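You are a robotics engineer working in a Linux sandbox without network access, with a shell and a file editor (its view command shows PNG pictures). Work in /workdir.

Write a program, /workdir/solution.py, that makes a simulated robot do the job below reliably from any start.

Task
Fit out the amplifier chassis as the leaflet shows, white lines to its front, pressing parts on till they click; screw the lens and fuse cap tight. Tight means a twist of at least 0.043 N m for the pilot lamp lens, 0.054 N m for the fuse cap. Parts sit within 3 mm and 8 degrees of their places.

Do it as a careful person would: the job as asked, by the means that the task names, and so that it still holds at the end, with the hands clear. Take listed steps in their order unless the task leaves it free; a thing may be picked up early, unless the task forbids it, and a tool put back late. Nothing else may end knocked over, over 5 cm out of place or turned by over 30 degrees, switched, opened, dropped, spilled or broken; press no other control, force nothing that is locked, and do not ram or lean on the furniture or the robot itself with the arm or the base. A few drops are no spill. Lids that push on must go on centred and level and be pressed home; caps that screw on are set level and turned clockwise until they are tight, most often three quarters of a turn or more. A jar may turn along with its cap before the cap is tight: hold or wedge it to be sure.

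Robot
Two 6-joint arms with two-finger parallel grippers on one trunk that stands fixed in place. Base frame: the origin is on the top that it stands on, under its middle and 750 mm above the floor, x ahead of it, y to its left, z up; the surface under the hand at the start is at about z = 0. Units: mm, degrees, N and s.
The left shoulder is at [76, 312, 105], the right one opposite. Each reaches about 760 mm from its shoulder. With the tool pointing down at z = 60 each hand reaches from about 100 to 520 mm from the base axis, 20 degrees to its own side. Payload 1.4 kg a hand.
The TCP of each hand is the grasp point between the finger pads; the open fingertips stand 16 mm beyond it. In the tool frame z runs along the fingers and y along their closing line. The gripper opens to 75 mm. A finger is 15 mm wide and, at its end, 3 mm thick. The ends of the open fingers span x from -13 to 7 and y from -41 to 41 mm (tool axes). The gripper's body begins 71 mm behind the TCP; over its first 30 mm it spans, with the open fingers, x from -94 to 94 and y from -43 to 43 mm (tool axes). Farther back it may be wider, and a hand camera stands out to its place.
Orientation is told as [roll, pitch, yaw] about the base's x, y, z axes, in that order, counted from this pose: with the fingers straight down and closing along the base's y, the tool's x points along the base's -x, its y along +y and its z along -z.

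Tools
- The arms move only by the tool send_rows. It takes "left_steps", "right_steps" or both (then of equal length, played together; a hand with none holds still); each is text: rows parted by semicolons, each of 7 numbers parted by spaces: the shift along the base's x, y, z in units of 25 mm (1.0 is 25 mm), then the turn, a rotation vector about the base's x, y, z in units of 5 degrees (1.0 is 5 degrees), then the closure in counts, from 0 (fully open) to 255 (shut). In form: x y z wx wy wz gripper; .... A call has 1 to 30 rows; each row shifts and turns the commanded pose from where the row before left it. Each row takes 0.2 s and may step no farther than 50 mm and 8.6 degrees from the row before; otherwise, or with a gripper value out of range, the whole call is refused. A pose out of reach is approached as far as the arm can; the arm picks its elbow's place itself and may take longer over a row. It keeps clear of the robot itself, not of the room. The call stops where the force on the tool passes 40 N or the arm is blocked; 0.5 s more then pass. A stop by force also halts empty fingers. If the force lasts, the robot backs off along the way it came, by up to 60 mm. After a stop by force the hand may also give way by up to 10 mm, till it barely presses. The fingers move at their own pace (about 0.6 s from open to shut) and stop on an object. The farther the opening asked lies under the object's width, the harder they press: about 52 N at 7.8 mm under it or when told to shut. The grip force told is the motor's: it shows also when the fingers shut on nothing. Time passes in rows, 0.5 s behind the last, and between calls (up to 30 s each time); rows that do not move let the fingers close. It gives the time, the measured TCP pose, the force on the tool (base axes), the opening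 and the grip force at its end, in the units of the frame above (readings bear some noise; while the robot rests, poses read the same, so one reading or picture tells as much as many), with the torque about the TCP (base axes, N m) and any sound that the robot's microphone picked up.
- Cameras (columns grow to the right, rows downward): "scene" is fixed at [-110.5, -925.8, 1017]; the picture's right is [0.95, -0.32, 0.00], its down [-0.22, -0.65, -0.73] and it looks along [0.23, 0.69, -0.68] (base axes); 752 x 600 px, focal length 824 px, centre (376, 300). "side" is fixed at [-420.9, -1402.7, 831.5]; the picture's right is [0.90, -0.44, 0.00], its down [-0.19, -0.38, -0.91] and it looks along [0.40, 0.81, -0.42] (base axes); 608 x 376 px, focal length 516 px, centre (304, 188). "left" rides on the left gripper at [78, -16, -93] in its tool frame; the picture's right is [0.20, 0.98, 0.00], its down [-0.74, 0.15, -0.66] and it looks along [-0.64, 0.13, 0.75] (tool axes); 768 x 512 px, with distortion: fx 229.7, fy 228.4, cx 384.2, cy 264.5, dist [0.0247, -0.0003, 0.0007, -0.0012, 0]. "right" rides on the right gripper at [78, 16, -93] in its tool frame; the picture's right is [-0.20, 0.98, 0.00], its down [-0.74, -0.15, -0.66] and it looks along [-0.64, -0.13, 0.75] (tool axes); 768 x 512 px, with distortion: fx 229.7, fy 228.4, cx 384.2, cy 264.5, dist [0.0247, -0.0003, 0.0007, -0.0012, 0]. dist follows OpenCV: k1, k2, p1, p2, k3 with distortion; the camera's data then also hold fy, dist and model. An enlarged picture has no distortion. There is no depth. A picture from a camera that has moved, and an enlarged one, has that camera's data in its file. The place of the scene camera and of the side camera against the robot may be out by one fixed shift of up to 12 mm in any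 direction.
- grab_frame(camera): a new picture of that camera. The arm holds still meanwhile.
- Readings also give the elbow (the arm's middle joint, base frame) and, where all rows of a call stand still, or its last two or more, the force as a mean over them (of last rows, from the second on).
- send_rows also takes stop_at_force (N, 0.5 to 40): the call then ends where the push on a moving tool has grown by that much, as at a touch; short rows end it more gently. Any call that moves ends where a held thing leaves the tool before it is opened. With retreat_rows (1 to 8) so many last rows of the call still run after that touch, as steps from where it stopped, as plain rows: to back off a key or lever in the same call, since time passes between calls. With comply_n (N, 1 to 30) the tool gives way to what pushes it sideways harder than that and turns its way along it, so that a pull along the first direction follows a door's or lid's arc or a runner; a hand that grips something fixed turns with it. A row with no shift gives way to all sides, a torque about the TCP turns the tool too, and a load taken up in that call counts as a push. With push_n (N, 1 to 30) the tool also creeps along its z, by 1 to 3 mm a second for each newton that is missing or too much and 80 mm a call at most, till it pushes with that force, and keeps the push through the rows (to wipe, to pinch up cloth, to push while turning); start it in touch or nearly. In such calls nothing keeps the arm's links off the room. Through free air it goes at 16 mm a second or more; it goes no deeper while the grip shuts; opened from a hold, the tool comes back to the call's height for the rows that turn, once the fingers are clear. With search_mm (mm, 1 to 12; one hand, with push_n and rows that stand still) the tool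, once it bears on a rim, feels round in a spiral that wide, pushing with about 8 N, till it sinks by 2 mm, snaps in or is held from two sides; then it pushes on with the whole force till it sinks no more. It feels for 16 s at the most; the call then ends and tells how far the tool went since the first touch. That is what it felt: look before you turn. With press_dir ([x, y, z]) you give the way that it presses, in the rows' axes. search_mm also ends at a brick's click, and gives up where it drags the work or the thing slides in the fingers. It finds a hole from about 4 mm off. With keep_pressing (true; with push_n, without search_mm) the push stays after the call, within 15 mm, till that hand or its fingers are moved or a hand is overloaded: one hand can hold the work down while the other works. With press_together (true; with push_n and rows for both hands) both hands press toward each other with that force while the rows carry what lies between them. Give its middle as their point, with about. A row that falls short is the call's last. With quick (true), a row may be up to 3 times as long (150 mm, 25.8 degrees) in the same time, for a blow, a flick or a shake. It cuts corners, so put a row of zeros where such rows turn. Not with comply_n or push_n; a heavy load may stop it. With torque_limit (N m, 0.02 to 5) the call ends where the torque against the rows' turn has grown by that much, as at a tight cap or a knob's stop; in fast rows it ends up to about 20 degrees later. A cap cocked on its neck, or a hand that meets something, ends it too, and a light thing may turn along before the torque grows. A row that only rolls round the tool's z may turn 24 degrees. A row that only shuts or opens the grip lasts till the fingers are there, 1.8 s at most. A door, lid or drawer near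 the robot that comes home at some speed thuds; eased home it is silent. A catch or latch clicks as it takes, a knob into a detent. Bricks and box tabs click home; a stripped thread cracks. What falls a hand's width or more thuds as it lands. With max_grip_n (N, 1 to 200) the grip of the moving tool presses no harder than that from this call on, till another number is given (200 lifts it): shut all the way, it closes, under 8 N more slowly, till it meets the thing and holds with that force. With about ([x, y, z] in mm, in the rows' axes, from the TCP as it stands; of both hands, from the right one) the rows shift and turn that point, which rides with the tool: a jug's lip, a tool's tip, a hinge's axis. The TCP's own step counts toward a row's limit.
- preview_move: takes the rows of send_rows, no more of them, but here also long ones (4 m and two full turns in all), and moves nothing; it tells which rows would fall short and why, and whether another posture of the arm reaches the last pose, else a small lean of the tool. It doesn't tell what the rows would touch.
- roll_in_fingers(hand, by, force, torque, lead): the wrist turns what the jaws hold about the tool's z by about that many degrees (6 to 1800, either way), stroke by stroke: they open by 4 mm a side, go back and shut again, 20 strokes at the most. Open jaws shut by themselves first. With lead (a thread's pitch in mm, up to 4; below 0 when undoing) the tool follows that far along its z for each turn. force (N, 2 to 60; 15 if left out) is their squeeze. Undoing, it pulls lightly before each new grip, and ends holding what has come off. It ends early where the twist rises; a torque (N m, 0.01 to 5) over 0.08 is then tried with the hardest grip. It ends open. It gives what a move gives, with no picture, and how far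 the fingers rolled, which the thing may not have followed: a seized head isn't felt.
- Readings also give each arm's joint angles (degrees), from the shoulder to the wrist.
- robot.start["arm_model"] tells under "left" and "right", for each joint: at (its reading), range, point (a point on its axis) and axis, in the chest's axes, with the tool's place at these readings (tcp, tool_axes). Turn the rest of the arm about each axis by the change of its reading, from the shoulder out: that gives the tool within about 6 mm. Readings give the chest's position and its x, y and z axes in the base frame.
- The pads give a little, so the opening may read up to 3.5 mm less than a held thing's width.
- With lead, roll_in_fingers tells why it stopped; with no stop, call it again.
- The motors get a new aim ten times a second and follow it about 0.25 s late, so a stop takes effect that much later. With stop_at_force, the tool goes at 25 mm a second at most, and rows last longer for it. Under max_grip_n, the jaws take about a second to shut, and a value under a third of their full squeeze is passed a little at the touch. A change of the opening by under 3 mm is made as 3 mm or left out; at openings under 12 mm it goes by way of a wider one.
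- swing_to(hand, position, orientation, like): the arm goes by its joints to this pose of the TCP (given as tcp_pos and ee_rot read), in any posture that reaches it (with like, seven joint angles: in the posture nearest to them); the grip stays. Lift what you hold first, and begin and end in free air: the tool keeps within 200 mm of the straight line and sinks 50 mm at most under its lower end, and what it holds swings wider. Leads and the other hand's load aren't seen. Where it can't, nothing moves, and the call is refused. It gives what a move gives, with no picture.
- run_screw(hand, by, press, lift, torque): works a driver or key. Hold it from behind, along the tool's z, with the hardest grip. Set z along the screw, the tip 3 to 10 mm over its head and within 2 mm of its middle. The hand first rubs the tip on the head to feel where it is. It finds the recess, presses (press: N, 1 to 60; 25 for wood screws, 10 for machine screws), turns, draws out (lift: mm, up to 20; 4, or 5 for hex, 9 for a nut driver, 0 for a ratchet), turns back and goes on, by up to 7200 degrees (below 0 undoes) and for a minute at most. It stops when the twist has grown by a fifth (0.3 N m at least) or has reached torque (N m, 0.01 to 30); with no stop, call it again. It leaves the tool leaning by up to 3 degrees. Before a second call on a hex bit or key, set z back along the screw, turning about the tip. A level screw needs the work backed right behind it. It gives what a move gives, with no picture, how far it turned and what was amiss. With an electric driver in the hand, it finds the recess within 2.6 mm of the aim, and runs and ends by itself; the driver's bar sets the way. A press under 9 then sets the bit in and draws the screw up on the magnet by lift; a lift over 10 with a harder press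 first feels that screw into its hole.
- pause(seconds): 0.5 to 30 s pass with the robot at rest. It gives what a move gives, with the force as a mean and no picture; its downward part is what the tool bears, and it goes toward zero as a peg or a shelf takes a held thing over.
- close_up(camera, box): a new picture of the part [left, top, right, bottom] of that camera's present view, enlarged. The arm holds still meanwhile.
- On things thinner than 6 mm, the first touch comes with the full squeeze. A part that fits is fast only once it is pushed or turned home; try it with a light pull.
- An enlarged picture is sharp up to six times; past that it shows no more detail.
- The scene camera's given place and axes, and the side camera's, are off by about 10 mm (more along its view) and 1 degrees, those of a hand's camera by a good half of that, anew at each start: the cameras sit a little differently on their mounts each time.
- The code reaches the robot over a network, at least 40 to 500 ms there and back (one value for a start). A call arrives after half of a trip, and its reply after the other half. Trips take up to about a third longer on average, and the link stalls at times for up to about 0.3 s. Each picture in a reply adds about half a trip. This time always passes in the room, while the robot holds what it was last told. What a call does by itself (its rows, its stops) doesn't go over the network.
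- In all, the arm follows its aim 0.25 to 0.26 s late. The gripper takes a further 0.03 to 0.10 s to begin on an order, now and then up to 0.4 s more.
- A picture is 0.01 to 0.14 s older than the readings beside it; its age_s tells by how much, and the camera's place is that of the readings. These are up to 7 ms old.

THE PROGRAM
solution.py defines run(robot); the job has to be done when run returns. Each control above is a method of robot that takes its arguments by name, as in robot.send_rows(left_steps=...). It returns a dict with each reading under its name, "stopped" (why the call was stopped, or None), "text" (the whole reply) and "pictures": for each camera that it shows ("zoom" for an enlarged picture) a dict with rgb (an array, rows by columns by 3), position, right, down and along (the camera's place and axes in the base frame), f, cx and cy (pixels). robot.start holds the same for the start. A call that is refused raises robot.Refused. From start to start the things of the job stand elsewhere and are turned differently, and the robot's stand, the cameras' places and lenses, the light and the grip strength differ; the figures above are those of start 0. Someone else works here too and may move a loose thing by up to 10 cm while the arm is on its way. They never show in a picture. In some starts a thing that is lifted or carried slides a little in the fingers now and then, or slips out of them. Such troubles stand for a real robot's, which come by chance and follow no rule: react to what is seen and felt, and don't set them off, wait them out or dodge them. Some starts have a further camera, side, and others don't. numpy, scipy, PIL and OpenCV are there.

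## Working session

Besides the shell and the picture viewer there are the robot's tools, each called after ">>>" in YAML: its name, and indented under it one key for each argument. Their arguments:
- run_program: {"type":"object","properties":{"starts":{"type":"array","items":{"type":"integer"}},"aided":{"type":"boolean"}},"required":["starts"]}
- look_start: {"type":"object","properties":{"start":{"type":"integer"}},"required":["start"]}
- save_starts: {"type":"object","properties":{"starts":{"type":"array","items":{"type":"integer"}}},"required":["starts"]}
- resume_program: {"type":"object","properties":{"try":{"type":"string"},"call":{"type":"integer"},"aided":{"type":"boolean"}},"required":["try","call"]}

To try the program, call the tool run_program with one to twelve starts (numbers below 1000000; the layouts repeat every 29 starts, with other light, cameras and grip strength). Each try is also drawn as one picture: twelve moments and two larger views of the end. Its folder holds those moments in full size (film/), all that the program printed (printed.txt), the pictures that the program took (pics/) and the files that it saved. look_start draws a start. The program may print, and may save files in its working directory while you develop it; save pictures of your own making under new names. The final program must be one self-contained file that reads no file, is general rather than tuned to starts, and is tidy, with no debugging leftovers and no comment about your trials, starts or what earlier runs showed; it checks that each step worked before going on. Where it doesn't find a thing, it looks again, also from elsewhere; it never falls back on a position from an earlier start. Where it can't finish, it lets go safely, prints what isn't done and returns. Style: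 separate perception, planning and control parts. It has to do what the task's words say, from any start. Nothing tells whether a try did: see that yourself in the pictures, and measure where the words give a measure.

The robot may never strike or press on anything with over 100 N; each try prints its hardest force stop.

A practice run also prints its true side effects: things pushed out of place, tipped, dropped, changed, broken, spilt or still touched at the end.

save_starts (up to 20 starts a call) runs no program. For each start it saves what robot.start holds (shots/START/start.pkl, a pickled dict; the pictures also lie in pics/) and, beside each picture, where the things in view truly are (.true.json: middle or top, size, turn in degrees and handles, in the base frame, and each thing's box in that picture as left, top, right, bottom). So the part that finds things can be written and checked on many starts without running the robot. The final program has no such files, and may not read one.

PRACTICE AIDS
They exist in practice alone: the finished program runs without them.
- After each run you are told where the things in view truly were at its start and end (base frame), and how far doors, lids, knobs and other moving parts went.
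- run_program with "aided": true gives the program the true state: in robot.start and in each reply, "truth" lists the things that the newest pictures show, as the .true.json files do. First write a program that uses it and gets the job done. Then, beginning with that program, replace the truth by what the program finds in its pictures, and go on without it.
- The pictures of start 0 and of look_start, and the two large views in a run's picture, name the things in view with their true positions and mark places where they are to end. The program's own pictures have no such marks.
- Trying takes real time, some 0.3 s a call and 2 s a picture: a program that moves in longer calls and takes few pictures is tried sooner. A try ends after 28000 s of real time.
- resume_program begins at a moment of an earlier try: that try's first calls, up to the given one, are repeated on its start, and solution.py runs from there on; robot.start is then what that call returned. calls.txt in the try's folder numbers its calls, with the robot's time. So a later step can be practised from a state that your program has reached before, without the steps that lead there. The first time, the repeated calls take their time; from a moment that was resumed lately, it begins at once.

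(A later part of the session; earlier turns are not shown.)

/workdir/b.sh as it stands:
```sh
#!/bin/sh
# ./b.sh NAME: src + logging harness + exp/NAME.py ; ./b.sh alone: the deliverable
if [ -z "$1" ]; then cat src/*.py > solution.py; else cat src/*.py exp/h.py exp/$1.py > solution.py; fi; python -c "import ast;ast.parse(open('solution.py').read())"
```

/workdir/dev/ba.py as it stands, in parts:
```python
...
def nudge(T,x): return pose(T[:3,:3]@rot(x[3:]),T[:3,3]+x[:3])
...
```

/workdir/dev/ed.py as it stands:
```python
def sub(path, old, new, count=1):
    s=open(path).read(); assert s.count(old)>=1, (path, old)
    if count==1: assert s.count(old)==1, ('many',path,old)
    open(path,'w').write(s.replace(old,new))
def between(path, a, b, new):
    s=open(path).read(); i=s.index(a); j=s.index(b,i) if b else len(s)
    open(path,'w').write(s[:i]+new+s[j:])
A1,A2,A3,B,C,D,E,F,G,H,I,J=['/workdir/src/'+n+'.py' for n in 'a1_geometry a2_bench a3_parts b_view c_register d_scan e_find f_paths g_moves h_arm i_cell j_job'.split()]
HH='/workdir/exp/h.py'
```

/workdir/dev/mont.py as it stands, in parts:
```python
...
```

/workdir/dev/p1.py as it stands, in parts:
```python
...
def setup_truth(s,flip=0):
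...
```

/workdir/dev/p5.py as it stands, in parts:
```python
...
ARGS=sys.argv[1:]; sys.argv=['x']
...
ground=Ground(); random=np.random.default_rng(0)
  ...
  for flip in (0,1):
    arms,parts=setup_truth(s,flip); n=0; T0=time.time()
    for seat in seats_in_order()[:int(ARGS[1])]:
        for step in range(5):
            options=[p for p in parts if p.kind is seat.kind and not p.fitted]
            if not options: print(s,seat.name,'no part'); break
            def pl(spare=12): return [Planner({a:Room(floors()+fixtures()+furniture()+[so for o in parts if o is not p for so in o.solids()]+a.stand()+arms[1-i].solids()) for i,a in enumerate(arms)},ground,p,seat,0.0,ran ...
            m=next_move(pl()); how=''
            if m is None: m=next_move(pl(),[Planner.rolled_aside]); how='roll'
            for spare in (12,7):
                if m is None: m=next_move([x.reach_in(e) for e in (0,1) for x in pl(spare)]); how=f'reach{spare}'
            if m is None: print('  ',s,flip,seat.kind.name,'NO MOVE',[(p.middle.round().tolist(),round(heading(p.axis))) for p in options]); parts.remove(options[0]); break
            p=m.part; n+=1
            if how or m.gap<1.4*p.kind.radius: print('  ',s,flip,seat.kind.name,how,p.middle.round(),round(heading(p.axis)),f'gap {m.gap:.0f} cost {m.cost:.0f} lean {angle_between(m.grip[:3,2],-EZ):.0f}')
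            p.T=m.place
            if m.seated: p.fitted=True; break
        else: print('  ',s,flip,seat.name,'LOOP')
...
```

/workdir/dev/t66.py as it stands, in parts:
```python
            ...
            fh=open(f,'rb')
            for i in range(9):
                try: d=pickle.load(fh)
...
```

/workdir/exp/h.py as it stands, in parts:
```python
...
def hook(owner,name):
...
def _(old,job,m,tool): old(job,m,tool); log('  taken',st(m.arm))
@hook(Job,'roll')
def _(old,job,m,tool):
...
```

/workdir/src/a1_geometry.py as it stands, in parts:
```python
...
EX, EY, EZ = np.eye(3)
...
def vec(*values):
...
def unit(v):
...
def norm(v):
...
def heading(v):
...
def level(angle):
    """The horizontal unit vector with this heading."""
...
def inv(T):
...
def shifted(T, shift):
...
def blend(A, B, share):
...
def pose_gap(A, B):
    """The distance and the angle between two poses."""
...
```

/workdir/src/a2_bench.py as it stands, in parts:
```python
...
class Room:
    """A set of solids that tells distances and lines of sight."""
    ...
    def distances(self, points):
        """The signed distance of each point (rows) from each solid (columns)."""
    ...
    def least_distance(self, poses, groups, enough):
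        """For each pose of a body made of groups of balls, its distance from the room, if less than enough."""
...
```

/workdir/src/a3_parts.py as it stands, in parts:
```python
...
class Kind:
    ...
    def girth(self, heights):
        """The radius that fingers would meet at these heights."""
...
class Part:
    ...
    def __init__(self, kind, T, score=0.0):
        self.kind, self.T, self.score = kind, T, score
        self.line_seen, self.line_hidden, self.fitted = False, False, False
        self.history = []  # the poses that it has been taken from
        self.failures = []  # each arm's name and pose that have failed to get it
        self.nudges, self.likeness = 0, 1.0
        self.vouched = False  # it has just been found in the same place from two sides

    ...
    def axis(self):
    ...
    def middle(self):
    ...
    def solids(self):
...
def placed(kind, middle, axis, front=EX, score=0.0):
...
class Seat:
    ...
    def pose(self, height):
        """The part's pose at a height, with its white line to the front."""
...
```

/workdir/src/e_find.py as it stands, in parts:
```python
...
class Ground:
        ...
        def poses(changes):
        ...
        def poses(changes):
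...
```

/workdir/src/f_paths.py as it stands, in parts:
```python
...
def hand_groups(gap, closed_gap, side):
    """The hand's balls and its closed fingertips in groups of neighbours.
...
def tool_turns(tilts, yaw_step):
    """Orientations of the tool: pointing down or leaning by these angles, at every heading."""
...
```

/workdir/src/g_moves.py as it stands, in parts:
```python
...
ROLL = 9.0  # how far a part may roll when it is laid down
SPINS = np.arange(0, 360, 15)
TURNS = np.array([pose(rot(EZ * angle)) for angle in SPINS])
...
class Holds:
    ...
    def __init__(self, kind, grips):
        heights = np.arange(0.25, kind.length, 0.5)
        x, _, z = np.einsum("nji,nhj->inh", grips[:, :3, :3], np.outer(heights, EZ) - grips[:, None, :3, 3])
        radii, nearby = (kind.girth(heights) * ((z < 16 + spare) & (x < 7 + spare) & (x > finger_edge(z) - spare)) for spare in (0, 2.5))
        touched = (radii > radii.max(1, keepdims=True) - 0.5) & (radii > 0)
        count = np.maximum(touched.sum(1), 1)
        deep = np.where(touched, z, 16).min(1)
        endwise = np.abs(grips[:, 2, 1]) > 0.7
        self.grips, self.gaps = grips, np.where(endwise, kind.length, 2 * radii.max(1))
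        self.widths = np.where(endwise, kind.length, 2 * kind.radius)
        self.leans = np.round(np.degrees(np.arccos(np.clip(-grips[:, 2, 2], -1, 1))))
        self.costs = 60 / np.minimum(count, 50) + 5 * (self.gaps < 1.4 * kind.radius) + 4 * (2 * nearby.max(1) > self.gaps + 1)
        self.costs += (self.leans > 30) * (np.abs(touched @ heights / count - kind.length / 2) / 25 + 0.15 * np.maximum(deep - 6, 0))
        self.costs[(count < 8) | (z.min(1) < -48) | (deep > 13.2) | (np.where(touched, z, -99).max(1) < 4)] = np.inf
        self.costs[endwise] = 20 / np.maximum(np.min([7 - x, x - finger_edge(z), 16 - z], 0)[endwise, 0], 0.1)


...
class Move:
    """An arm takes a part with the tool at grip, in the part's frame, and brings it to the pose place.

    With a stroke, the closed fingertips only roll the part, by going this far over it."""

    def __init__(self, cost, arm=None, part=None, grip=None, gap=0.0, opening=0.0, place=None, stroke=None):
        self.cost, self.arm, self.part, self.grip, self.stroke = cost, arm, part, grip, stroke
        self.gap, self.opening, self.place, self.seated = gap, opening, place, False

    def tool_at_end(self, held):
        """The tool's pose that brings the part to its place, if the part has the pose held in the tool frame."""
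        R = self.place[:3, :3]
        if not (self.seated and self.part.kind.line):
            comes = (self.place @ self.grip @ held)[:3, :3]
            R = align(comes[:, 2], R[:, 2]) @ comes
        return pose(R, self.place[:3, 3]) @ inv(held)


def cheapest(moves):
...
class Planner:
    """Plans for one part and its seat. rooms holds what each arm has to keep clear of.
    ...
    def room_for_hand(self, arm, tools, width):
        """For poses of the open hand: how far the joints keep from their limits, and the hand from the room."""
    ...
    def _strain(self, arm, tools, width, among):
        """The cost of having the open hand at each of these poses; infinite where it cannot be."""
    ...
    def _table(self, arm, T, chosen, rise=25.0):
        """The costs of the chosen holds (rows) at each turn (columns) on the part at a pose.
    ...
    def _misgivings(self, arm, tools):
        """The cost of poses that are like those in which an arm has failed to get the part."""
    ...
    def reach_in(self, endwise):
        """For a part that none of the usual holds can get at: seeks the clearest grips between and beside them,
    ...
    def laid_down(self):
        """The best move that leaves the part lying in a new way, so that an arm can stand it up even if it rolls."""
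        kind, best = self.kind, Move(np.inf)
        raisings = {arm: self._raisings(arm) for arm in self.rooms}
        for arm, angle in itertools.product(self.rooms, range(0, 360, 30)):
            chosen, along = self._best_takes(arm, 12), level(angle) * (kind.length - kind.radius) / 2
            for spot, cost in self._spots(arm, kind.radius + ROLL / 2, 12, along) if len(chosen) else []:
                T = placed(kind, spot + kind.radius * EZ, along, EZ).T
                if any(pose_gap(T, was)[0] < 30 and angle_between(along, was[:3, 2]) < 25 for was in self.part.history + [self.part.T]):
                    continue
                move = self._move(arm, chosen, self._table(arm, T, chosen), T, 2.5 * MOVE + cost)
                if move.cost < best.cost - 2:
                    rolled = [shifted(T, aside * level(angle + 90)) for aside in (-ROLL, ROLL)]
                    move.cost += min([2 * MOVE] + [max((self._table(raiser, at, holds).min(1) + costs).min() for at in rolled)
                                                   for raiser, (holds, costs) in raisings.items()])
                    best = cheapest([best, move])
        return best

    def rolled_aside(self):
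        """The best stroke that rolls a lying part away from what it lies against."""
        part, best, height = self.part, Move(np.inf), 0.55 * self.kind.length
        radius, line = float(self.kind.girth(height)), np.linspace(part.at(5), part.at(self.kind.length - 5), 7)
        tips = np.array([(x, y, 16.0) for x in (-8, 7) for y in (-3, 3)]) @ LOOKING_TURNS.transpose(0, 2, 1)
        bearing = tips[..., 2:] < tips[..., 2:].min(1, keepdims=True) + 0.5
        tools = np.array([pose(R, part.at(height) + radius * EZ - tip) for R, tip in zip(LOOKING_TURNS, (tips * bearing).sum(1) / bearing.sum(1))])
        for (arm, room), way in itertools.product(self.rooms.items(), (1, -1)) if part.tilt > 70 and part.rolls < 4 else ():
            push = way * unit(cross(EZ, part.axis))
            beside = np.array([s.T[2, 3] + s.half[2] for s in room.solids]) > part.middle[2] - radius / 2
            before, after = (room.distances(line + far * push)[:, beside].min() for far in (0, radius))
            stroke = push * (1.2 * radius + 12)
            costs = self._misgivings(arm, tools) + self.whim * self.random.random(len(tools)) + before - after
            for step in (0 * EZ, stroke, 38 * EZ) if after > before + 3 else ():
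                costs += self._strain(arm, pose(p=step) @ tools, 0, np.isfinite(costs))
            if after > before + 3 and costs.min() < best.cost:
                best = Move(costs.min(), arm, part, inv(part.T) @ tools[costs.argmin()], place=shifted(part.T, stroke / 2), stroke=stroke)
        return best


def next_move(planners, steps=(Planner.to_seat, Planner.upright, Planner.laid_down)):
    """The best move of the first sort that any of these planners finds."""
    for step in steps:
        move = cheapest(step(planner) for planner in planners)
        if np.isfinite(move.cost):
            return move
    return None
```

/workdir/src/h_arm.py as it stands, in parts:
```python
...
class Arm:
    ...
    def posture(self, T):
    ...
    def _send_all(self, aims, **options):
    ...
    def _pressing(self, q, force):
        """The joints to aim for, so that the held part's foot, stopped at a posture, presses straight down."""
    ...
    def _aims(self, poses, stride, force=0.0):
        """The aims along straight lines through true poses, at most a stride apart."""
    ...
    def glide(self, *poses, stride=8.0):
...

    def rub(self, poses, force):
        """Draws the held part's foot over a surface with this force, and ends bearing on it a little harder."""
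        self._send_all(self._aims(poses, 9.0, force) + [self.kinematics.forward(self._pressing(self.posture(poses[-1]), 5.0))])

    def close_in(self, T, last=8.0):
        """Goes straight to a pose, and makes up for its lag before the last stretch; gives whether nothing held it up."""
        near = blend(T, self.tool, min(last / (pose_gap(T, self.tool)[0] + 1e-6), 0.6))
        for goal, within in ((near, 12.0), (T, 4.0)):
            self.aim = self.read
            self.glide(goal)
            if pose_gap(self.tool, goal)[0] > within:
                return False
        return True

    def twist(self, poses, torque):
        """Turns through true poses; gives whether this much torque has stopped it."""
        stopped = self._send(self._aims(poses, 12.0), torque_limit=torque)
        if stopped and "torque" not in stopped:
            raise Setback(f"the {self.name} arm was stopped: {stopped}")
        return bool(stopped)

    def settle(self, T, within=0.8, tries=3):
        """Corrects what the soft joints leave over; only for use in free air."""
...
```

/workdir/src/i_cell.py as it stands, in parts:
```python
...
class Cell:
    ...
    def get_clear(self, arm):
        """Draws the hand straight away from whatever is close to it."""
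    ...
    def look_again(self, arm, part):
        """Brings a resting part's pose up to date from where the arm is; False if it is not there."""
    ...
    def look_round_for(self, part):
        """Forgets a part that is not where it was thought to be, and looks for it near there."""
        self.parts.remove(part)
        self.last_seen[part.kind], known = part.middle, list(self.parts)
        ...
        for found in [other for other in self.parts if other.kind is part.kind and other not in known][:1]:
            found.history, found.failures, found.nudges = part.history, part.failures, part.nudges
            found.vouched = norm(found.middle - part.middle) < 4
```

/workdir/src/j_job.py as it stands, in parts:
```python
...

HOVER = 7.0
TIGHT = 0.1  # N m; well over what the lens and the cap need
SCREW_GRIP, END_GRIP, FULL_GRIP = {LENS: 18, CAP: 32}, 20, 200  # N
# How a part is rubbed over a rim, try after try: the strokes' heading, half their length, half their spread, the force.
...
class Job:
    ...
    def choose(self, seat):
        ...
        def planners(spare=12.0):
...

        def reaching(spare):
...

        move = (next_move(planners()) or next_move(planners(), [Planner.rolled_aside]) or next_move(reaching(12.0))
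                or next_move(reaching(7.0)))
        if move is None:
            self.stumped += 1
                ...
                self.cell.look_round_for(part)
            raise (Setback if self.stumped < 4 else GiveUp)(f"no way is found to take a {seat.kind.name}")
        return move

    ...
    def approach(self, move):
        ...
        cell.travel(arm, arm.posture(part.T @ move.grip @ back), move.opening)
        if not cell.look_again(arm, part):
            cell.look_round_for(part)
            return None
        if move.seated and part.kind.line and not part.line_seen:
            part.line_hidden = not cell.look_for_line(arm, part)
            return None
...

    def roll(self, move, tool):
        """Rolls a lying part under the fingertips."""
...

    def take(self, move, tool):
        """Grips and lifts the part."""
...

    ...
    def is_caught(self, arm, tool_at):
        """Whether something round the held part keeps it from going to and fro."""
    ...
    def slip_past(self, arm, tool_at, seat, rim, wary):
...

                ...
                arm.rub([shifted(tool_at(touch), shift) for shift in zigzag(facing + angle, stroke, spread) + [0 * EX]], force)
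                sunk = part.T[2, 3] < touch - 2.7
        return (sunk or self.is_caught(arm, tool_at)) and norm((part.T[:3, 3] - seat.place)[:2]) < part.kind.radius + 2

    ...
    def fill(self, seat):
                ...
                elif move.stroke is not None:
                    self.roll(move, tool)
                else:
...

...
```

```bash
cd /workdir && cat > /tmp/e3.py <<'EOF'
exec(open('/workdir/dev/ed.py').read())
between(G,'    def rolled_aside','\n\ndef next_move','''    def _way_to_room(self, way):
        """How far the lying part has to go along a way till a hand can get at it, and a cost that is infinite if it cannot go there."""
        part, room = self.part, next(iter(self.rooms.values()))
        beside = np.array([s.T[2, 3] + s.half[2] for s in room.solids]) > part.middle[2] - self.kind.radius / 2
        balls, shifts = part.balls(), (0, 8, 16, 24, 34, 46)
        gaps = [(room.distances(balls[:, :3] + far * way)[:, beside].min(1) - balls[:, 3]).min() for far in shifts]
        for far, gap, before in zip(shifts[1:], gaps[1:], shifts):
            if gap < min(gaps[0], 0) - 1.5:
                return before, 22 if before else np.inf
            fall = max(self.ground.gap(self.kind, part.middle[None] + far * way, part.axis[None])[0], 0)
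            T = shifted(part.T, far * way - fall * EZ)
            if any(np.isfinite(self._table(arm, T, np.arange(len(self.holds.costs)))).any() for arm in self.rooms):
                return far, far / 4 - 0.3 * min(gaps[2] - gaps[0], 16)
        return 24, 18 - 0.3 * min(gaps[2] - gaps[0], 16)

    def _strokes(self, way, far):
        """Strokes along a way, over the lying part or from behind it: the start, the length, the part's shift and a cost."""
        part, length = self.part, self.kind.length
        lengthwise = abs(way @ part.axis) > 0.7
        if lengthwise:
            yield part.middle - (length / 2 + 10) * way + BEAR * EZ, far + 14, far, 2.0
        for share in (0.08, 0.3, 0.55, 0.8, 0.94):
            at, radius, aside = part.at(share * length), float(self.kind.girth(share * length)), 12 * abs(share - 0.55)
            if radius > 0.7 * self.kind.radius:
                stroke = far + 8 if lengthwise else 1.2 * radius + 12
                yield at + radius * EZ, stroke, far if lengthwise else stroke / 2, 5 * lengthwise + aside
            if not lengthwise:
                yield at - (radius + 10) * way + BEAR * EZ, far + 14, far * (1 - aside / 8), 3 + aside

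    def nudged(self):
        """The best stroke of the closed fingertips that moves a lying part toward where a hand can get at it."""
        part, best = self.part, Move(np.inf)
        tips = np.array([(x, y, 16.0) for x in (-8, 7) for y in (-3, 3)]) @ NUDGING_TURNS.transpose(0, 2, 1)
        lowest = tips[..., 2:] < tips[..., 2:].min(1, keepdims=True) + 0.5
        on_tip = np.array([pose(R, -tip) for R, tip in zip(NUDGING_TURNS, (tips * lowest).sum(1) / lowest.sum(1))])
        ways = [level(heading(part.axis) + angle) for angle in (90, -90, 0, 180) if part.tilt > 70 and part.nudges < 7]
        for way, (far, future) in zip(ways, map(self._way_to_room, ways)):
            for (start, length, shift, cost), arm in itertools.product(self._strokes(way, far), self.rooms):
                if future + cost >= best.cost:
                    continue
                tools = pose(p=start) @ on_tip
                apart = Room(part.solids()).least_distance(tools, hand_groups(0, 0, arm.kinematics.sign_of_side), 6.0)
                costs = np.where(apart > (-5 if start[2] > part.middle[2] + BEAR + 2 else 0.5), future + cost, np.inf)
                costs += self._misgivings(arm, tools) + self.whim * self.random.random(len(tools))
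                for step in (0 * EZ, length * way, length / 2 * way, -38 * tools[:, :3, 2]):
                    moved = tools.copy()
                    moved[:, :3, 3] += step
                    costs += self._strain(arm, moved, 0, np.isfinite(costs)) / 2
                best = cheapest([best, Move(costs.min(), arm, part, inv(part.T) @ tools[costs.argmin()],
                                            place=shifted(part.T, shift * way), stroke=length * way)])
        return best
''')
sub(G,'''SPINS = np''','''BEAR = 4.5  # how far below its start a nudging stroke is aimed
NUDGING_TURNS = tool_turns((0, 12, 25, 40, 55), 30)
SPINS = np''')
sub(G,'With a stroke, the closed fingertips only roll the part, by going this far over it.','With a stroke, the closed fingertips only nudge the part, by going this far.')
sub(J,'Planner.rolled_aside','Planner.nudged')
sub(J,'self.stumped < 4','self.stumped < 6')
between(J,'    def roll(self','    def take(self','''    def nudge(self, move, tool):
        """Moves a lying part with the closed fingertips."""
        arm, part, before = move.arm, move.part, move.part.middle
        part.nudges += 1
        arm.close_in(shifted(tool, 3 * EZ))
        start, end = shifted(tool, -BEAR * EZ), shifted(tool, move.stroke - BEAR * EZ)
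        arm.glide(start, start, start, end, end, stride=2.0)
        arm.glide(shifted(end, (BEAR + 2) * EZ) @ pose(p=-9 * EZ), stride=2.0)
        part.T = move.place
        self.cell.get_clear(arm)
        if not self.cell.look_again(arm, part):
            self.cell.look_round_for(part)
        elif norm(part.middle - before) < 3:
            part.failures.append((arm.name, tool))

''')
sub(J,'self.roll(move, tool)','self.nudge(move, tool)')
sub(J,'''        if not cell.look_again(arm, part):
            cell.look_round_for(part)
            return None
        if move.seated and''','''        vouched, part.vouched = part.vouched, False
        if not cell.look_again(arm, part) and not vouched:
            cell.look_round_for(part)
            return None
        if move.seated and''')
sub(HH,"@hook(Job,'roll')","@hook(Job,'nudge')")
sub('/workdir/dev/p5.py','Planner.rolled_aside','Planner.nudged')
sub('/workdir/dev/p5.py',"f'gap {m.gap:.0f} cost","m.stroke if m.stroke is None else (m.stroke.round(),(p.T@m.grip)[:3,3].round(),(p.T@m.grip)[:3,2].round(1)),f'gap {m.gap:.0f} cost")
sub('/workdir/dev/p5.py',"range(5)","range(9)")
sub('/workdir/dev/p5.py',"            p.T=m.place\n","            p.T=m.place; p.nudges+=m.stroke is not None\n")
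# close_in
between(H,'    def close_in','    def twist','''    def close_in(self, T, last=8.0):
        """Goes straight to a pose, and makes up for its lag before the last stretch; gives whether nothing held it up."""
        near = blend(T, self.tool, min(last / (pose_gap(T, self.tool)[0] + 1e-6), 0.6))
        for goal, within in ((near, 12.0), (T, 6.0)):
            self.aim = self.read
            self.glide(goal)
            if pose_gap(self.tool, goal)[0] > within:
                return False
        self.settle(T, 1.6, 1)
        return pose_gap(self.tool, T)[0] < 4
''' + '\n')
sub(G,'for spare in (0, 2.5))','for spare in (0, 4.0))')
EOF
python /tmp/e3.py && ./b.sh x3 && sed -n 1,12p dev/lib.py && (timeout 550 python dev/p5.py 23,6 2 &  timeout 550 python dev/p5.py 13,1,0 7; wait)
```

```text
import pickle,sys,glob,json,os,time
for _f in sorted(glob.glob('/workdir/src/*.py')): exec(compile(open(_f).read(),_f,'exec'))
sys.path.insert(0,'/workdir/dev')
from mont import mont
np.set_printoptions(precision=2,suppress=True,linewidth=170)
def loadlog(d):
    L=pickle.load(open(d+'/log.pkl','rb'))
    return L
def getview(d,i,L=None):
    L=L or loadlog(d); p=dict(L[i]); p['rgb']=cv2.imread(f'{d}/p{i:03d}.jpg')[...,::-1]; v=View(p); v.meta=L[i]; return v
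def picview(d,name):
    p=json.load(open(f'{d}/pics/{name}.json')); p['rgb']=cv2.imread(f'{d}/pics/{name}.png')[...,::-1]; return View(p)Traceback (most recent call last):
  File "/workdir/dev/p5.py", line 13, in <module>
    m=next_move(pl()); how=''
                ~~^^
  File "/workdir/dev/p5.py", line 12, in pl
    def pl(spare=12): return [Planner({a:Room(floors()+fixtures()+furniture()+[so for o in parts if o is not p for so in o.solids()]+a.stand()+arms[1-i].solids()) for i,a in enumerate(arms)},ground,p,seat,0.0,random,spare) for p in options]
                              ~~~~~~~^^^^^^^^^^^^^^^^^^^^^^^^^^^^^^^^^^^^^^^^^^^^^^^^^^^^^^^^^^^^^^^^^^^^^^^^^^^^^^^^^^^^^^^^^^^^^^^^^^^^^^^^^^^^^^^^^^^^^^^^^^^^^^^^^^^^^^^^^^^^^^^^^^^^^^^^^^^^^^^^^^^^^^^^^^^^^^^^^^^^^^^^^
  File "/workdir/src/g_moves.py", line 107, in __init__
    self.fits = {arm: self._fits(arm, straight) for arm in rooms}
                      ~~~~~~~~~~^^^^^^^^^^^^^^^
  File "/workdir/src/g_moves.py", line 146, in _fits
    table = self._table(arm, seat.pose(seat.home), chosen, seat.clear + 7 - seat.home)
  File "/workdir/src/g_moves.py", line 140, in _table
    table = self._strain(arm, tools, width, margin > 4) + 0.2 * np.maximum(9 - margin, 0)
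            ~~~~~~~~~~~~^^^^^^^^^^^^^^^^^^^^^^^^^^^^^^^
  File "/workdir/src/g_moves.py", line 125, in _strain
    margin, clear = self.room_for_hand(arm, tools, width)
                    ~~~~~~~~~~~~~~~~~~^^^^^^^^^^^^^^^^^^^
  File "/workdir/src/g_moves.py", line 118, in room_for_hand
    wrist = room.distances((points @ T[:, :3, :3].transpose(0, 2, 1) + T[:, None, :3, 3]).reshape(-1, 3)).min(1).reshape(-1, 4)
            ~~~~~~~~~~~~~~^^^^^^^^^^^^^^^^^^^^^^^^^^^^^^^^^^^^^^^^^^^^^^^^^^^^^^^^^^^^^^^^^^^^^^^^^^^^^^^
  File "/workdir/src/a2_bench.py", line 119, in distances
    return self._distance(self._local(points), self.half, self.round)
                          ~~~~~~~~~~~^^^^^^^^
  File "/workdir/src/a2_bench.py", line 105, in _local
    return (points @ self.R).reshape(len(points), 3, -1) + self.p
           ~~~~~~~~~~~~~~~~~~~~~~~~~^^^^^^^^^^^^^^^^^^^^
ValueError: cannot reshape array of size 0 into shape (0,3,newaxis)
Traceback (most recent call last):
  File "/workdir/dev/p5.py", line 13, in <module>
    m=next_move(pl()); how=''
                ~~^^
  File "/workdir/dev/p5.py", line 12, in pl
    def pl(spare=12): return [Planner({a:Room(floors()+fixtures()+furniture()+[so for o in parts if o is not p for so in o.solids()]+a.stand()+arms[1-i].solids()) for i,a in enumerate(arms)},ground,p,seat,0.0,random,spare) for p in options]
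                              ~~~~~~~^^^^^^^^^^^^^^^^^^^^^^^^^^^^^^^^^^^^^^^^^^^^^^^^^^^^^^^^^^^^^^^^^^^^^^^^^^^^^^^^^^^^^^^^^^^^^^^^^^^^^^^^^^^^^^^^^^^^^^^^^^^^^^^^^^^^^^^^^^^^^^^^^^^^^^^^^^^^^^^^^^^^^^^^^^^^^^^^^^^^^^^^^
  File "/workdir/src/g_moves.py", line 107, in __init__
    self.fits = {arm: self._fits(arm, straight) for arm in rooms}
                      ~~~~~~~~~~^^^^^^^^^^^^^^^
  File "/workdir/src/g_moves.py", line 146, in _fits
    table = self._table(arm, seat.pose(seat.home), chosen, seat.clear + 7 - seat.home)
  File "/workdir/src/g_moves.py", line 140, in _table
    table = self._strain(arm, tools, width, margin > 4) + 0.2 * np.maximum(9 - margin, 0)
            ~~~~~~~~~~~~^^^^^^^^^^^^^^^^^^^^^^^^^^^^^^^
  File "/workdir/src/g_moves.py", line 125, in _strain
    margin, clear = self.room_for_hand(arm, tools, width)
                    ~~~~~~~~~~~~~~~~~~^^^^^^^^^^^^^^^^^^^
  File "/workdir/src/g_moves.py", line 118, in room_for_hand
    wrist = room.distances((points @ T[:, :3, :3].transpose(0, 2, 1) + T[:, None, :3, 3]).reshape(-1, 3)).min(1).reshape(-1, 4)
            ~~~~~~~~~~~~~~^^^^^^^^^^^^^^^^^^^^^^^^^^^^^^^^^^^^^^^^^^^^^^^^^^^^^^^^^^^^^^^^^^^^^^^^^^^^^^^
  File "/workdir/src/a2_bench.py", line 119, in distances
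    return self._distance(self._local(points), self.half, self.round)
                          ~~~~~~~~~~~^^^^^^^^
  File "/workdir/src/a2_bench.py", line 105, in _local
    return (points @ self.R).reshape(len(points), 3, -1) + self.p
           ~~~~~~~~~~~~~~~~~~~~~~~~~^^^^^^^^^^^^^^^^^^^^
ValueError: cannot reshape array of size 0 into shape (0,3,newaxis)
```

```bash
cd /workdir && cat > /tmp/e4.py <<'EOF'
exec(open('/workdir/dev/ed.py').read())
sub(A2,'(points @ self.R).reshape(len(points), 3, -1) + self.p','(points @ self.R).reshape(len(points), *self.p.shape) + self.p')
EOF
python /tmp/e4.py && ./b.sh x3 && (timeout 550 python dev/p5.py 23,6 2 &  timeout 550 python dev/p5.py 13,1,0 7; wait)
```

```text
   23 0 power tube reach12 [165. 441.  15.] -65 None gap 19 cost 65 lean 92
23 moves 5 cpu 15
   23 1 power tube reach12 [165. 441.  15.] 115 None gap 28 cost 62 lean 87
23 moves 6 cpu 18
   6 0 power tube roll [154. 453.  15.] 108 (array([-25.,  -8.,   0.]), array([132., 482.,  40.]), array([ 0.6,  0.6, -0.6])) gap 0 cost 15 lean 112
   6 0 power tube roll [141. 449.  15.] 108 (array([21.,  7.,  0.]), array([108., 445.,  35.]), array([ 0.5,  0.5, -0.8])) gap 0 cost 11 lean 107
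6 moves 6 cpu 15
6 moves 4 cpu 5
   13 0 power tube roll [-28. 522.  16.] 177 (array([ -2., -29.,   0.]), array([-27., 519.,  47.]), array([ 0.1,  0.1, -1. ])) gap 0 cost -0 lean 82
   13 0 preamp tube roll [ 27. 215.  19.] -175 (array([-38.,  -3.,   0.]), array([ 65., 218.,  39.]), array([ 0.,  0., -1.])) gap 0 cost 21 lean 90
   13 0 preamp tube roll [  3. 213.  19.] -175 (array([38.,  3.,  0.]), array([-40., 213.,  40.]), array([-0.1, -0.1, -1. ])) gap 0 cost 21 lean 99
   13 0 preamp tube roll [ 27. 215.  19.] -175 (array([-38.,  -3.,   0.]), array([ 65., 218.,  39.]), array([ 0.,  0., -1.])) gap 0 cost 21 lean 90
   13 0 preamp tube roll [  3. 213.  19.] -175 (array([38.,  3.,  0.]), array([-40., 213.,  40.]), array([-0.1, -0.1, -1. ])) gap 0 cost 21 lean 99
   13 0 preamp tube roll [ 27. 215.  19.] -175 (array([-38.,  -3.,   0.]), array([ 65., 218.,  39.]), array([ 0.,  0., -1.])) gap 0 cost 21 lean 90
   13 0 preamp tube roll [  3. 213.  19.] -175 (array([38.,  3.,  0.]), array([-40., 213.,  40.]), array([-0.1, -0.1, -1. ])) gap 0 cost 21 lean 99
   13 0 preamp tube roll [ 27. 215.  19.] -175 (array([-38.,  -3.,   0.]), array([ 65., 218.,  39.]), array([ 0.,  0., -1.])) gap 0 cost 21 lean 90
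   13 0 preamp tube NO MOVE [([3.0, 213.0, 19.0], -175)]
13 moves 22 cpu 72
   13 1 power tube roll [-28. 522.  16.] -3 (array([ -2., -29.,   0.]), array([-19., 518.,  47.]), array([ 0.1,  0.1, -1. ])) gap 0 cost -0 lean 98
   13 1 preamp tube roll [ 27. 215.  19.] 5 (array([-38.,  -3.,   0.]), array([ 65., 218.,  39.]), array([ 0.,  0., -1.])) gap 0 cost 20 lean 90
   13 1 preamp tube roll [  3. 213.  19.] 5 (array([38.,  3.,  0.]), array([-32., 214.,  40.]), array([ 0.2, -0. , -1. ])) gap 0 cost 20 lean 102
   13 1 preamp tube roll [ 27. 215.  19.] 5 (array([-38.,  -3.,   0.]), array([ 65., 218.,  39.]), array([ 0.,  0., -1.])) gap 0 cost 20 lean 90
   13 1 preamp tube roll [  3. 213.  19.] 5 (array([38.,  3.,  0.]), array([-32., 214.,  40.]), array([ 0.2, -0. , -1. ])) gap 0 cost 20 lean 102
   13 1 preamp tube roll [ 27. 215.  19.] 5 (array([-38.,  -3.,   0.]), array([ 65., 218.,  39.]), array([ 0.,  0., -1.])) gap 0 cost 20 lean 90
   13 1 preamp tube roll [  3. 213.  19.] 5 (array([38.,  3.,  0.]), array([-32., 214.,  40.]), array([ 0.2, -0. , -1. ])) gap 0 cost 20 lean 102
   13 1 preamp tube roll [ 27. 215.  19.] 5 (array([-38.,  -3.,   0.]), array([ 65., 218.,  39.]), array([ 0.,  0., -1.])) gap 0 cost 20 lean 90
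   13 1 preamp tube NO MOVE [([3.0, 213.0, 19.0], 5)]
13 moves 19 cpu 33
   1 0 capacitor roll [ 18. 528.  16.] 3 (array([  2., -31.,   0.]), array([ 21., 519.,  47.]), array([ 0.5,  0.5, -0.8])) gap 0 cost 7 lean 119
1 moves 16 cpu 17
   1 1 capacitor roll [ 18. 528.  16.] -177 (array([  2., -31.,   0.]), array([ 17., 522.,  48.]), array([ 0.3,  0.3, -0.9])) gap 0 cost 6 lean 72
1 moves 13 cpu 9
   0 0 power tube roll [158. 486.  16.] 105 (array([-28.,  -8.,   0.]), array([154., 495.,  47.]), array([ 0.1,  0.1, -1. ])) gap 0 cost 5 lean 96
0 moves 18 cpu 12
   0 1 power tube roll [158. 486.  16.] -75 (array([-28.,  -8.,   0.]), array([156., 487.,  47.]), array([ 0.1,  0.1, -1. ])) gap 0 cost 5 lean 84
0 moves 18 cpu 11
```

```bash
cd /workdir && cat > /tmp/e5.py <<'EOF'
exec(open('/workdir/dev/ed.py').read())
between(G,'    def _way_to_room','    def _strokes','''    def _room_to_grip(self, T):
        """How well the open hand keeps clear in the clearest few of the usual holds on the part at a pose."""
        tools = T @ TURNS @ self.holds.grips[:, None]
        found = [self.room_for_hand(arm, tools, 2 * self.kind.radius) for arm in self.rooms]
        return np.sort([np.minimum(margin - 8, clear) for margin, clear in found], None)[-12:].mean()

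    def _way_to_room(self, way):
        """How far the lying part had best go along a way, and a cost, which is under zero if a hand can get at it there."""
        part, room = self.part, next(iter(self.rooms.values()))
        beside = np.array([s.T[2, 3] + s.half[2] for s in room.solids]) > part.middle[2] - self.kind.radius / 2
        balls, shifts, options = part.balls(), (0, 5, 10, 17, 25, 35, 46), [(np.inf, 0)]
        gaps = [(room.distances(balls[:, :3] + far * way)[:, beside].min(1) - balls[:, 3]).min() for far in shifts]
        for far, gap in zip(shifts[1:], gaps[1:]):
            if gap < min(gaps[0], 0) - 1.5 or options[-1][0] < -9:
                break
            fall = max(self.ground.gap(self.kind, part.middle[None] + far * way, part.axis[None])[0], 0)
            again = any(norm(part.middle + far * way - was) < 6 for was in part.nudged_from)
            options.append((far / 8 + 15 * again - 5 * min(self._room_to_grip(shifted(part.T, far * way - fall * EZ)), 3.5), far))
        return min(options)

''')
sub(G,"stroke = far + 8 if lengthwise else 1.2 * radius + 12","stroke = far + 8 if lengthwise else min(2 * far, 1.2 * radius + 4) + 8")
sub(G,"far if lengthwise else stroke / 2,","far if lengthwise else stroke / 2 - 3,")
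sub(G,"part.nudges < 7]","len(part.nudged_from) < 7]")
sub(G,"for way, (far, future) in zip","for way, (future, far) in zip")
sub(A3,"        self.nudges, self.likeness = 0, 1.0\n","        self.nudged_from, self.likeness = [], 1.0\n")
sub(I,"found.history, found.failures, found.nudges = part.history, part.failures, part.nudges","found.history, found.failures, found.nudged_from = part.history, part.failures, part.nudged_from")
sub(J,"        part.nudges += 1\n","        part.nudged_from.append(before)\n")
between(J,"        move = (next_move(planners()) or","        if move is None:",'''        move = next_move(planners())
        if move is None:
            move = next_move(planners(), [Planner.nudged])
            if move is None or move.cost > PROMISING:
                move = next_move(reaching(12.0)) or next_move(reaching(7.0)) or move
''')
sub(J,"HOVER = 7.0\n","HOVER = 7.0\nPROMISING = 10.0  # the cost up to which a nudge is better than a cramped grip\n")
P='/workdir/dev/p5.py'
sub(P,"p.T=m.place; p.nudges+=m.stroke is not None","p.nudged_from+=[p.middle]*(m.stroke is not None); p.T=m.place")
between(P,"            if m is None: m=next_move(pl(),[Planner.nudged","            if m is None: print",'''            if m is None:
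                m=next_move(pl(),[Planner.nudged]); how=f'nudge {m and round(m.cost)}'
                if m is None or m.cost>PROMISING:
                    r=next_move([x.reach_in(e) for e in (0,1) for x in pl(12)]); how+=' r12'
                    if r is None: r=next_move([x.reach_in(e) for e in (0,1) for x in pl(7)]); how+=' r7'
                    m=r or m
''')
sub(P,"arms,parts=setup_truth(s,flip); n=0","""arms,parts=setup_truth(s,flip)
    if len(ARGS)>2:
        x,y,z,h=eval(ARGS[2]); k=globals()[ARGS[3]]; p=min((p for p in parts if p.kind is k),key=lambda p:norm(p.middle-(x,y,z))); p.T=placed(k,vec(x,y,z),level(h+180*flip),-EZ).T
    n=0""")
EOF
python /tmp/e5.py && ./b.sh x3 && (timeout 550 python dev/p5.py 23,6,0 2; timeout 300 python dev/p5.py 22 2 170.5,490.5,15.5,96 POWER ) > /tmp/o1 &  (timeout 550 python dev/p5.py 13 7; timeout 300 python dev/p5.py 13 7 27,211,19,2 PREAMP) ; wait; cat /tmp/o1
```

```text
   13 0 power tube nudge -14 [-28. 522.  16.] 177 (array([ -1., -28.,   0.]), array([-27., 519.,  47.]), array([ 0.1,  0.1, -1. ])) gap 0 cost -14 lean 82
   13 0 preamp tube nudge 21 r12 r7 [ 27. 211.  19.] 2 (array([-1., 18.,  0.]), array([ 29., 211.,  45.]), array([ 0.,  0., -1.])) gap 0 cost 21 lean 90
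   13 0 preamp tube nudge 21 r12 [ 27. 217.  19.] 2 None gap 20 cost 58 lean 101
13 moves 19 cpu 73
   13 1 power tube nudge -13 [-28. 522.  16.] -3 (array([ -1., -28.,   0.]), array([-19., 518.,  47.]), array([ 0.1,  0.1, -1. ])) gap 0 cost -13 lean 98
   13 1 preamp tube nudge 20 r12 r7 [ 27. 211.  19.] -178 (array([-1., 24.,  0.]), array([ 24., 211.,  45.]), array([ 0.,  0., -1.])) gap 0 cost 20 lean 90
   13 1 preamp tube nudge 21 r12 [ 27. 220.  19.] -178 None gap 20 cost 55 lean 76
13 moves 16 cpu 58
   23 0 power tube nudge None r12 [165. 441.  15.] -65 None gap 19 cost 65 lean 93
23 moves 5 cpu 16
   23 1 power tube nudge None r12 [165. 441.  15.] 115 None gap 28 cost 63 lean 87
23 moves 6 cpu 19
   6 0 power tube nudge 28 r12 [154. 453.  15.] 108 None gap 28 cost 55 lean 91
6 moves 4 cpu 16
6 moves 4 cpu 5
   0 0 power tube nudge 0 [158. 486.  16.] 105 (array([-28.,  -8.,   0.]), array([154., 495.,  47.]), array([ 0.1,  0.1, -1. ])) gap 0 cost 0 lean 96
   0 0 power tube nudge -9 [147. 483.  16.] 105 (array([-28.,  -8.,   0.]), array([143., 492.,  47.]), array([ 0.1,  0.1, -1. ])) gap 0 cost -9 lean 96
0 moves 7 cpu 20
   0 1 power tube nudge -2 [158. 486.  16.] -75 (array([-28.,  -8.,   0.]), array([156., 487.,  47.]), array([ 0.1,  0.1, -1. ])) gap 0 cost -2 lean 84
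0 moves 7 cpu 19
   22 0 power tube nudge 14 r12 r7 [170. 490.  16.] 96 (array([-29.,  -3.,   0.]), array([159., 491.,  43.]), array([ 0.6,  0.6, -0.6])) gap 0 cost 14 lean 121
   22 0 power tube nudge 10 [159. 489.  16.] 96 (array([-29.,  -3.,   0.]), array([147., 490.,  43.]), array([ 0.6,  0.6, -0.6])) gap 0 cost 10 lean 121
22 moves 6 cpu 21
   22 1 power tube nudge 10 [170. 490.  16.] -84 (array([-29.,  -3.,   0.]), array([162., 486.,  45.]), array([ 0.5,  0.5, -0.8])) gap 0 cost 10 lean 66
   22 1 power tube nudge 7 [159. 489.  16.] -84 (array([-29.,  -3.,   0.]), array([150., 485.,  45.]), array([ 0.5,  0.5, -0.8])) gap 0 cost 7 lean 66
22 moves 6 cpu 17Traceback (most recent call last):
  File "/workdir/dev/p5.py", line 20, in <module>
    r=next_move([x.reach_in(e) for e in (0,1) for x in pl(12)]); how+=' r12'
         ^^^^^^^^
AttributeError: 'Part' object has no attribute 'nudges'
```

```bash
cd /workdir && grep -n "def pressing" -B2 -A16 src/a1_geometry.py; grep -n "def wrist_points" -A10 src/a1_geometry.py; cat dev/st4.py; cat dev/t65.py
```

```text
175-        return -self.levers(q, self.HAND_WEIGHT_AT) / 100.0
176-
177:    def pressing(self, q, point, force):
178-        """The joints to aim for, so that a point of the tool that is stopped at q presses straight down."""
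179-        return q - np.degrees(force * self.levers(q, point) / 1000.0 / self.STIFFNESS)
180-
181-    def inverse(self, T):
182-        """The joints for one tool pose or many, whatever their limits; not a number out of reach."""
183-        x, y, z = np.moveaxis(T[..., :3, 3] - T[..., :3, :3] @ self.HAND - self.base, -1, 0)
184-        swing = np.arctan2(y, x)
185-        cos, sin = np.cos(swing)[..., None], np.sin(swing)[..., None]
186-        out, side, up = T[..., 0, :3] * cos + T[..., 1, :3] * sin, T[..., 1, :3] * cos - T[..., 0, :3] * sin, T[..., 2, :3]
187-        yaw = -np.arcsin(np.clip(side[..., 2], -1, 1))
188-        pitch = np.arctan2(out[..., 2], up[..., 2]) % (2 * math.pi)
189-        r = np.hypot(x, y) - self.WRIST * np.sin(pitch) - self.SHOULDER_OUT
190-        h = z - self.WRIST * np.cos(pitch)
191-        a, b = self.UPPER_ARM, self.FOREARM
192-        c = (r * r + h * h - a * a - b * b) / (2 * a * b)
193-        bend = np.arccos(np.where(np.abs(c) > 0.99, np.nan, c))
158:    def wrist_points(self, q):
159-        """For one posture or many: points in the tool frame along the wrist and along the motor that stands out from it."""
160-        yaw, roll = np.moveaxis(np.radians(q[..., 4:]), -1, 0)
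161-        out = np.stack([-np.cos(roll), np.sin(roll), 0 * roll], -1)
162-        back = -self.WRIST * np.stack([np.sin(yaw) * np.sin(roll), np.sin(yaw) * np.cos(roll), np.cos(yaw)], -1)
163-        return np.stack([38 * out, 72 * out, back / 2, back], -2) - self.HAND
164-
165-    def levers(self, q, point):
166-        """The lever that an upward force at a point of the tool has about each joint."""
167-        (shoulder, elbow, wrist, root), T = self.chain(q)
168-        side = level(q[0] + 90.0)
import sys,re,glob,math
CY={0:100,1:200,2:100,3:200,4:200,5:200,6:200,7:50,8:100,9:200,10:100,11:150,12:200,13:200,14:150,15:50,16:100,17:100,18:150,19:200,20:200,21:200,22:200,23:150,24:100,25:100,26:100,27:50,28:150}
R={}
for run in sys.argv[1:]:
  for f in sorted(glob.glob(f'/workdir/runs/{run}_start*/log.txt')):
    s=int(f.split('start')[1].split('/')[0]); n=0; r=0
    for l in open(f):
        m=re.match(r' *\d+ +\d+ SEAT (.*) cpu',l)
        if m: kind=m[1].split()[-1]; kind='preamp' if 'preamp socket' in l else kind
        m=re.search(r'TAKE (\w+) SEAT .* to \[(.*?)\]',l)
        if m: x,y,_=map(float,m[2].split()); r=math.hypot(x+199,y-((300 if m[1]=='left' else -300)-CY[s%29])); n=0
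        if ' rub ' in l: n+=1
        if 'slip_past' in l: R.setdefault(kind,{}).setdefault(min(int(r//50),6)*50,[]).append(str(n)+('' if 'True' in l else 'F')); n=0
for k,v in R.items(): print(k,' | '.join(f"{r}: {' '.join(sorted(v[r]))}" for r in sorted(v)))
exec(open('/workdir/dev/rv.py').read())
R={}
for f in sorted(glob.glob('/workdir/runs/02[4-9]_start*/log.txt')):
    r,s=map(int,re.search(r'runs/(\d+)_start(\d+)',f).groups()); txt=open(f).read()
    if r in(25,26,28): continue
    V=load(r,s)
    for m in re.finditer(r'(again|inhand|onseat|inplace) #(\d+)(.*?)(power tub|rectifier|capacitor|black kno|red knob)',txt):
        d=V[int(m[2])]
        if 'result' not in d or 'False' in m[3]: continue
        p=d['result']; ts=[t for t in truths(d) if t['name'].startswith(NAMES[p.kind]) and norm(t['p']-p.middle)<8 and t['tilt']<20]
        if not ts: continue
        p.line_seen=False; find_line(p,[scan_from(d)]); R.setdefault(p.kind.name,[]).append((wrap(heading(p.T[:3,0])-ts[0]['yaw']+90),p.line_seen,s,int(m[2])))
for k,o in R.items():
    o=np.array(o); ok=o[:,1]>0; print(k,len(o),'seen',ok.sum(),'rms %.1f'%np.sqrt(np.mean(o[ok,0]**2)),o[ok&(np.abs(o[:,0])>4)])
```

```bash
cd /workdir && cat > /tmp/e6.py <<'EOF'
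exec(open('/workdir/dev/ed.py').read())
between(H,'    def rub(self','    def close_in','''    def rub(self, poses, force):
        """Draws the held part's foot over a surface with this force, or more where the arm is stiff,
        and ends bearing on it a little harder."""
        q, forward = self.posture(poses[-1]), self.kinematics.forward
        give = max(forward(q)[2, 3] - forward(self._pressing(q, 1.0))[2, 3], 0.7)
        self._send_all(self._aims(poses, 9.0, force * max(1, 2 / give)) + [forward(self._pressing(q, max(5, 7 / give)))])

''')
sub(J,"                sunk = part.T[2, 3] < touch - 2.7\n        return (sunk or self.is_caught(arm, tool_at)) and","                sunk = part.T[2, 3] < touch - 2.7 or (part.T[2, 3] < rim - 1.8 and self.is_caught(arm, tool_at))\n        return (sunk or self.is_caught(arm, tool_at)) and")
sub(G,"                T = placed(kind, spot + kind.radius * EZ, along, EZ).T\n","""                axis = unit(level(angle) - kind.droop * EZ)
                T = placed(kind, spot - self.ground.gap(kind, spot[None], axis[None])[0] * EZ, axis, EZ).T
""")
EOF
python /tmp/e6.py && ./b.sh x3 && timeout 500 python dev/t65.py; grep -n "#126" -B3 -A12 runs/029_start189/log.txt | cut -c1-200; grep -n "def whiteness" -A14 src/d_scan.py; cat dev/t74.py
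```

```text
power tube 215 seen 136 rms 1.0 [[  7.28   1.   152.    22.  ]]
red knob 58 seen 57 rms 1.4 []
black knob 130 seen 128 rms 1.5 [[ -4.86   1.   164.    98.  ]
 [ -5.35   1.   164.   101.  ]
 [ -6.38   1.   191.    99.  ]]
rectifier 121 seen 65 rms 1.0 []
capacitor 130 seen 101 rms 2.0 [[ -9.29   1.   174.    52.  ]
 [  4.36   1.   180.    37.  ]
 [  5.38   1.   187.    49.  ]
 [ -4.24   1.   189.    42.  ]]
612-1023  1637   again #125 cam0.1 True moved 1.1 like 0.55 black kno [ -34.7 -229.5 17.6] t0.0 l-114 | err [ 0.3 -0.5 -0.4] t0 dl1
613-1027  1642   grip moved [0. 0.7 0.2] foot[-34.7 -229.5 8.3] t0.0 F[-0.5 -0.1 -0.1] Mz0.02 gap21.7 g59 aim[0. 0.3 0.3]
614-1028  1643   taken foot[-34.2 -230.5 31.9] t0.2 F[1.7 -4.1 -0.3] Mz-0.02 gap21.7 g59 aim[-0.5 1.1 1.4]
615:1031  1650   inhand #126 cam0.3  by [-3.3 -0.1 0. ] like 0.71 black kno [-61.8 117.2 86.9] t0.4 l157? | err [-0.8 -1.8 -1.1] t0 dl-16
616-1031  1650 PRINT black knob: the black knob's white line is not to be seen
617-1032  1652    get_clear left [2.7 4.7 19. ]
618-1034  1652   inhand #127 cam0.4  by [0. -0.9 -0.6] like 0.68 black kno [-58.9 121.3 105.8] t0.2 l157? | err [-0.9 -1.7 -1.2] t0 dl-16
619-1038  1662   inhand #128 cam0.7  by [-1.4 1.6 0.5] like 0.84 black kno [-51.8 401.3 35.1] t0.2 l45 | err [ 0.2 1.3 -0.9] t1 dl-0
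620-1039  1664     glide 1 foot[-50.3 400.1 8.5] t0.2 F[0.7 -0.4 0.9] Mz-0.01 gap21.7 g59 aim[-0.1 0.1 0.5]
621-1040  1665     glide 1 foot[-49. 400.1 7.6] t0.1 F[-0.9 0.2 3.7] Mz-0.04 gap21.7 g59 aim[-1.1 -0.2 -2.6]
622-1041  1666     glide 1 foot[-49.2 400.3 7.7] t0.1 F[-0.5 1.4 1. ] Mz-0.02 gap21.7 g59 aim[-0.9 -0.3 -0.4]
623-1041  1666   touch_down None
624-1043  1668   release foot[-49.2 400.3 7.7] t0.1 F[-0.5 1.4 1. ] Mz-0.02 gap21.7 g59 aim[-0.9 -0.3 -0.4] moved [1.1 0.4 -0.4]
625-1045  1670    get_clear right [-0.6 -0.3 0.8]
626-1045  1670  TAKE left SEAT c5.6 [-49.1 400.3 17. ] t0 lean0 h22 gap19 tool0>0 to [-59. 117. 61.] t0
627-1048  1673   again #129 cam0.4 True moved 1.7 like 0.81 black kno [-49.5 398.9 18.1] t0.0 l47 | err [-0.5 -0.1 0.1] t0 dl2
196:    def whiteness(self, points):
197-        """The logarithm of the weakest colour at points, and whether they are in sight."""
198-        local = np.float32(apply(inv(self.view.T), points.reshape(len(points), -1, 3)))
199-        pixels, _, _, seen = self._look(local, np.eye(3, dtype=np.float32))
200-        white = np.log(self.view.sample(pixels, self.view.rgb).min(-1) + 10.0)
201-        return white.reshape(points.shape[:-1]), seen.reshape(points.shape[:-1])
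exec(open('/workdir/dev/rv.py').read())
ims=[]
def outline(im,v,p,c,s,o):
    for h,r,_ in p.kind.outline:
        if r>4:
            P=np.array([p.at(h)+r*p.T[:3,:3]@level(a) for a in range(0,361,10)]); cv2.polylines(im,[(((v.project(P)-o)*s-0.5)*8).astype(np.int32)],False,c,1,cv2.LINE_AA,3)
for a in sys.argv[2:]:
    s,n=map(int,a.split(':')); d=load(int(sys.argv[1]),s)[n]; v=thaw(d); p=d['result']
    t=min(truths(d),key=lambda t:norm(t['p']-p.middle)); c=v.project(p.middle[None])[0].astype(int); w=70; o=c-w; k=3
    im=cv2.resize(gain(bgr(v)[o[1]:o[1]+2*w,o[0]:o[0]+2*w]),None,fx=k,fy=k,interpolation=cv2.INTER_CUBIC); raw=im.copy()
    outline(im,v,p,(255,0,255),k,o); outline(im,v,placed(p.kind,t['p']-0.7*EZ,p.axis),(0,255,0),k,o)
    ims+=[label(raw,a),label(im,f"{(p.middle-t['p']).round(1)} ray {unit(p.middle-v.eye).round(2)}")]
sheet(ims,4,'v/a.png')
```

```bash
cd /workdir && (timeout 560 python dev/fake.py 2,7,11,22 > /tmp/o1 2>&1 & timeout 560 python dev/fake.py 4,14,19,27 > /tmp/o2 2>&1; wait); cut -c1-250 /tmp/o1 /tmp/o2
```

```text
layout 2 t 1025 calls 566 pics 168 cpu 104
layout 7 t 1009 calls 550 pics 176 cpu 100
layout 11 t 940 calls 503 pics 152 cpu 86
layout 22 t 933 calls 512 pics 156 cpu 102
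layout 4 t 1046 calls 571 pics 176 cpu 108
layout 14 t 1000 calls 546 pics 168 cpu 88
layout 19 t 976 calls 540 pics 166 cpu 95
layout 27 t 1054 calls 571 pics 176 cpu 100
```

```bash
cd /workdir && cp -r src bak/src_9 && ./b.sh x3 && df -h . | tail -1 && du -sh runs
```

```text
/dev/vda        252G  5.5G   76G   7% /
3.8G	runs
```

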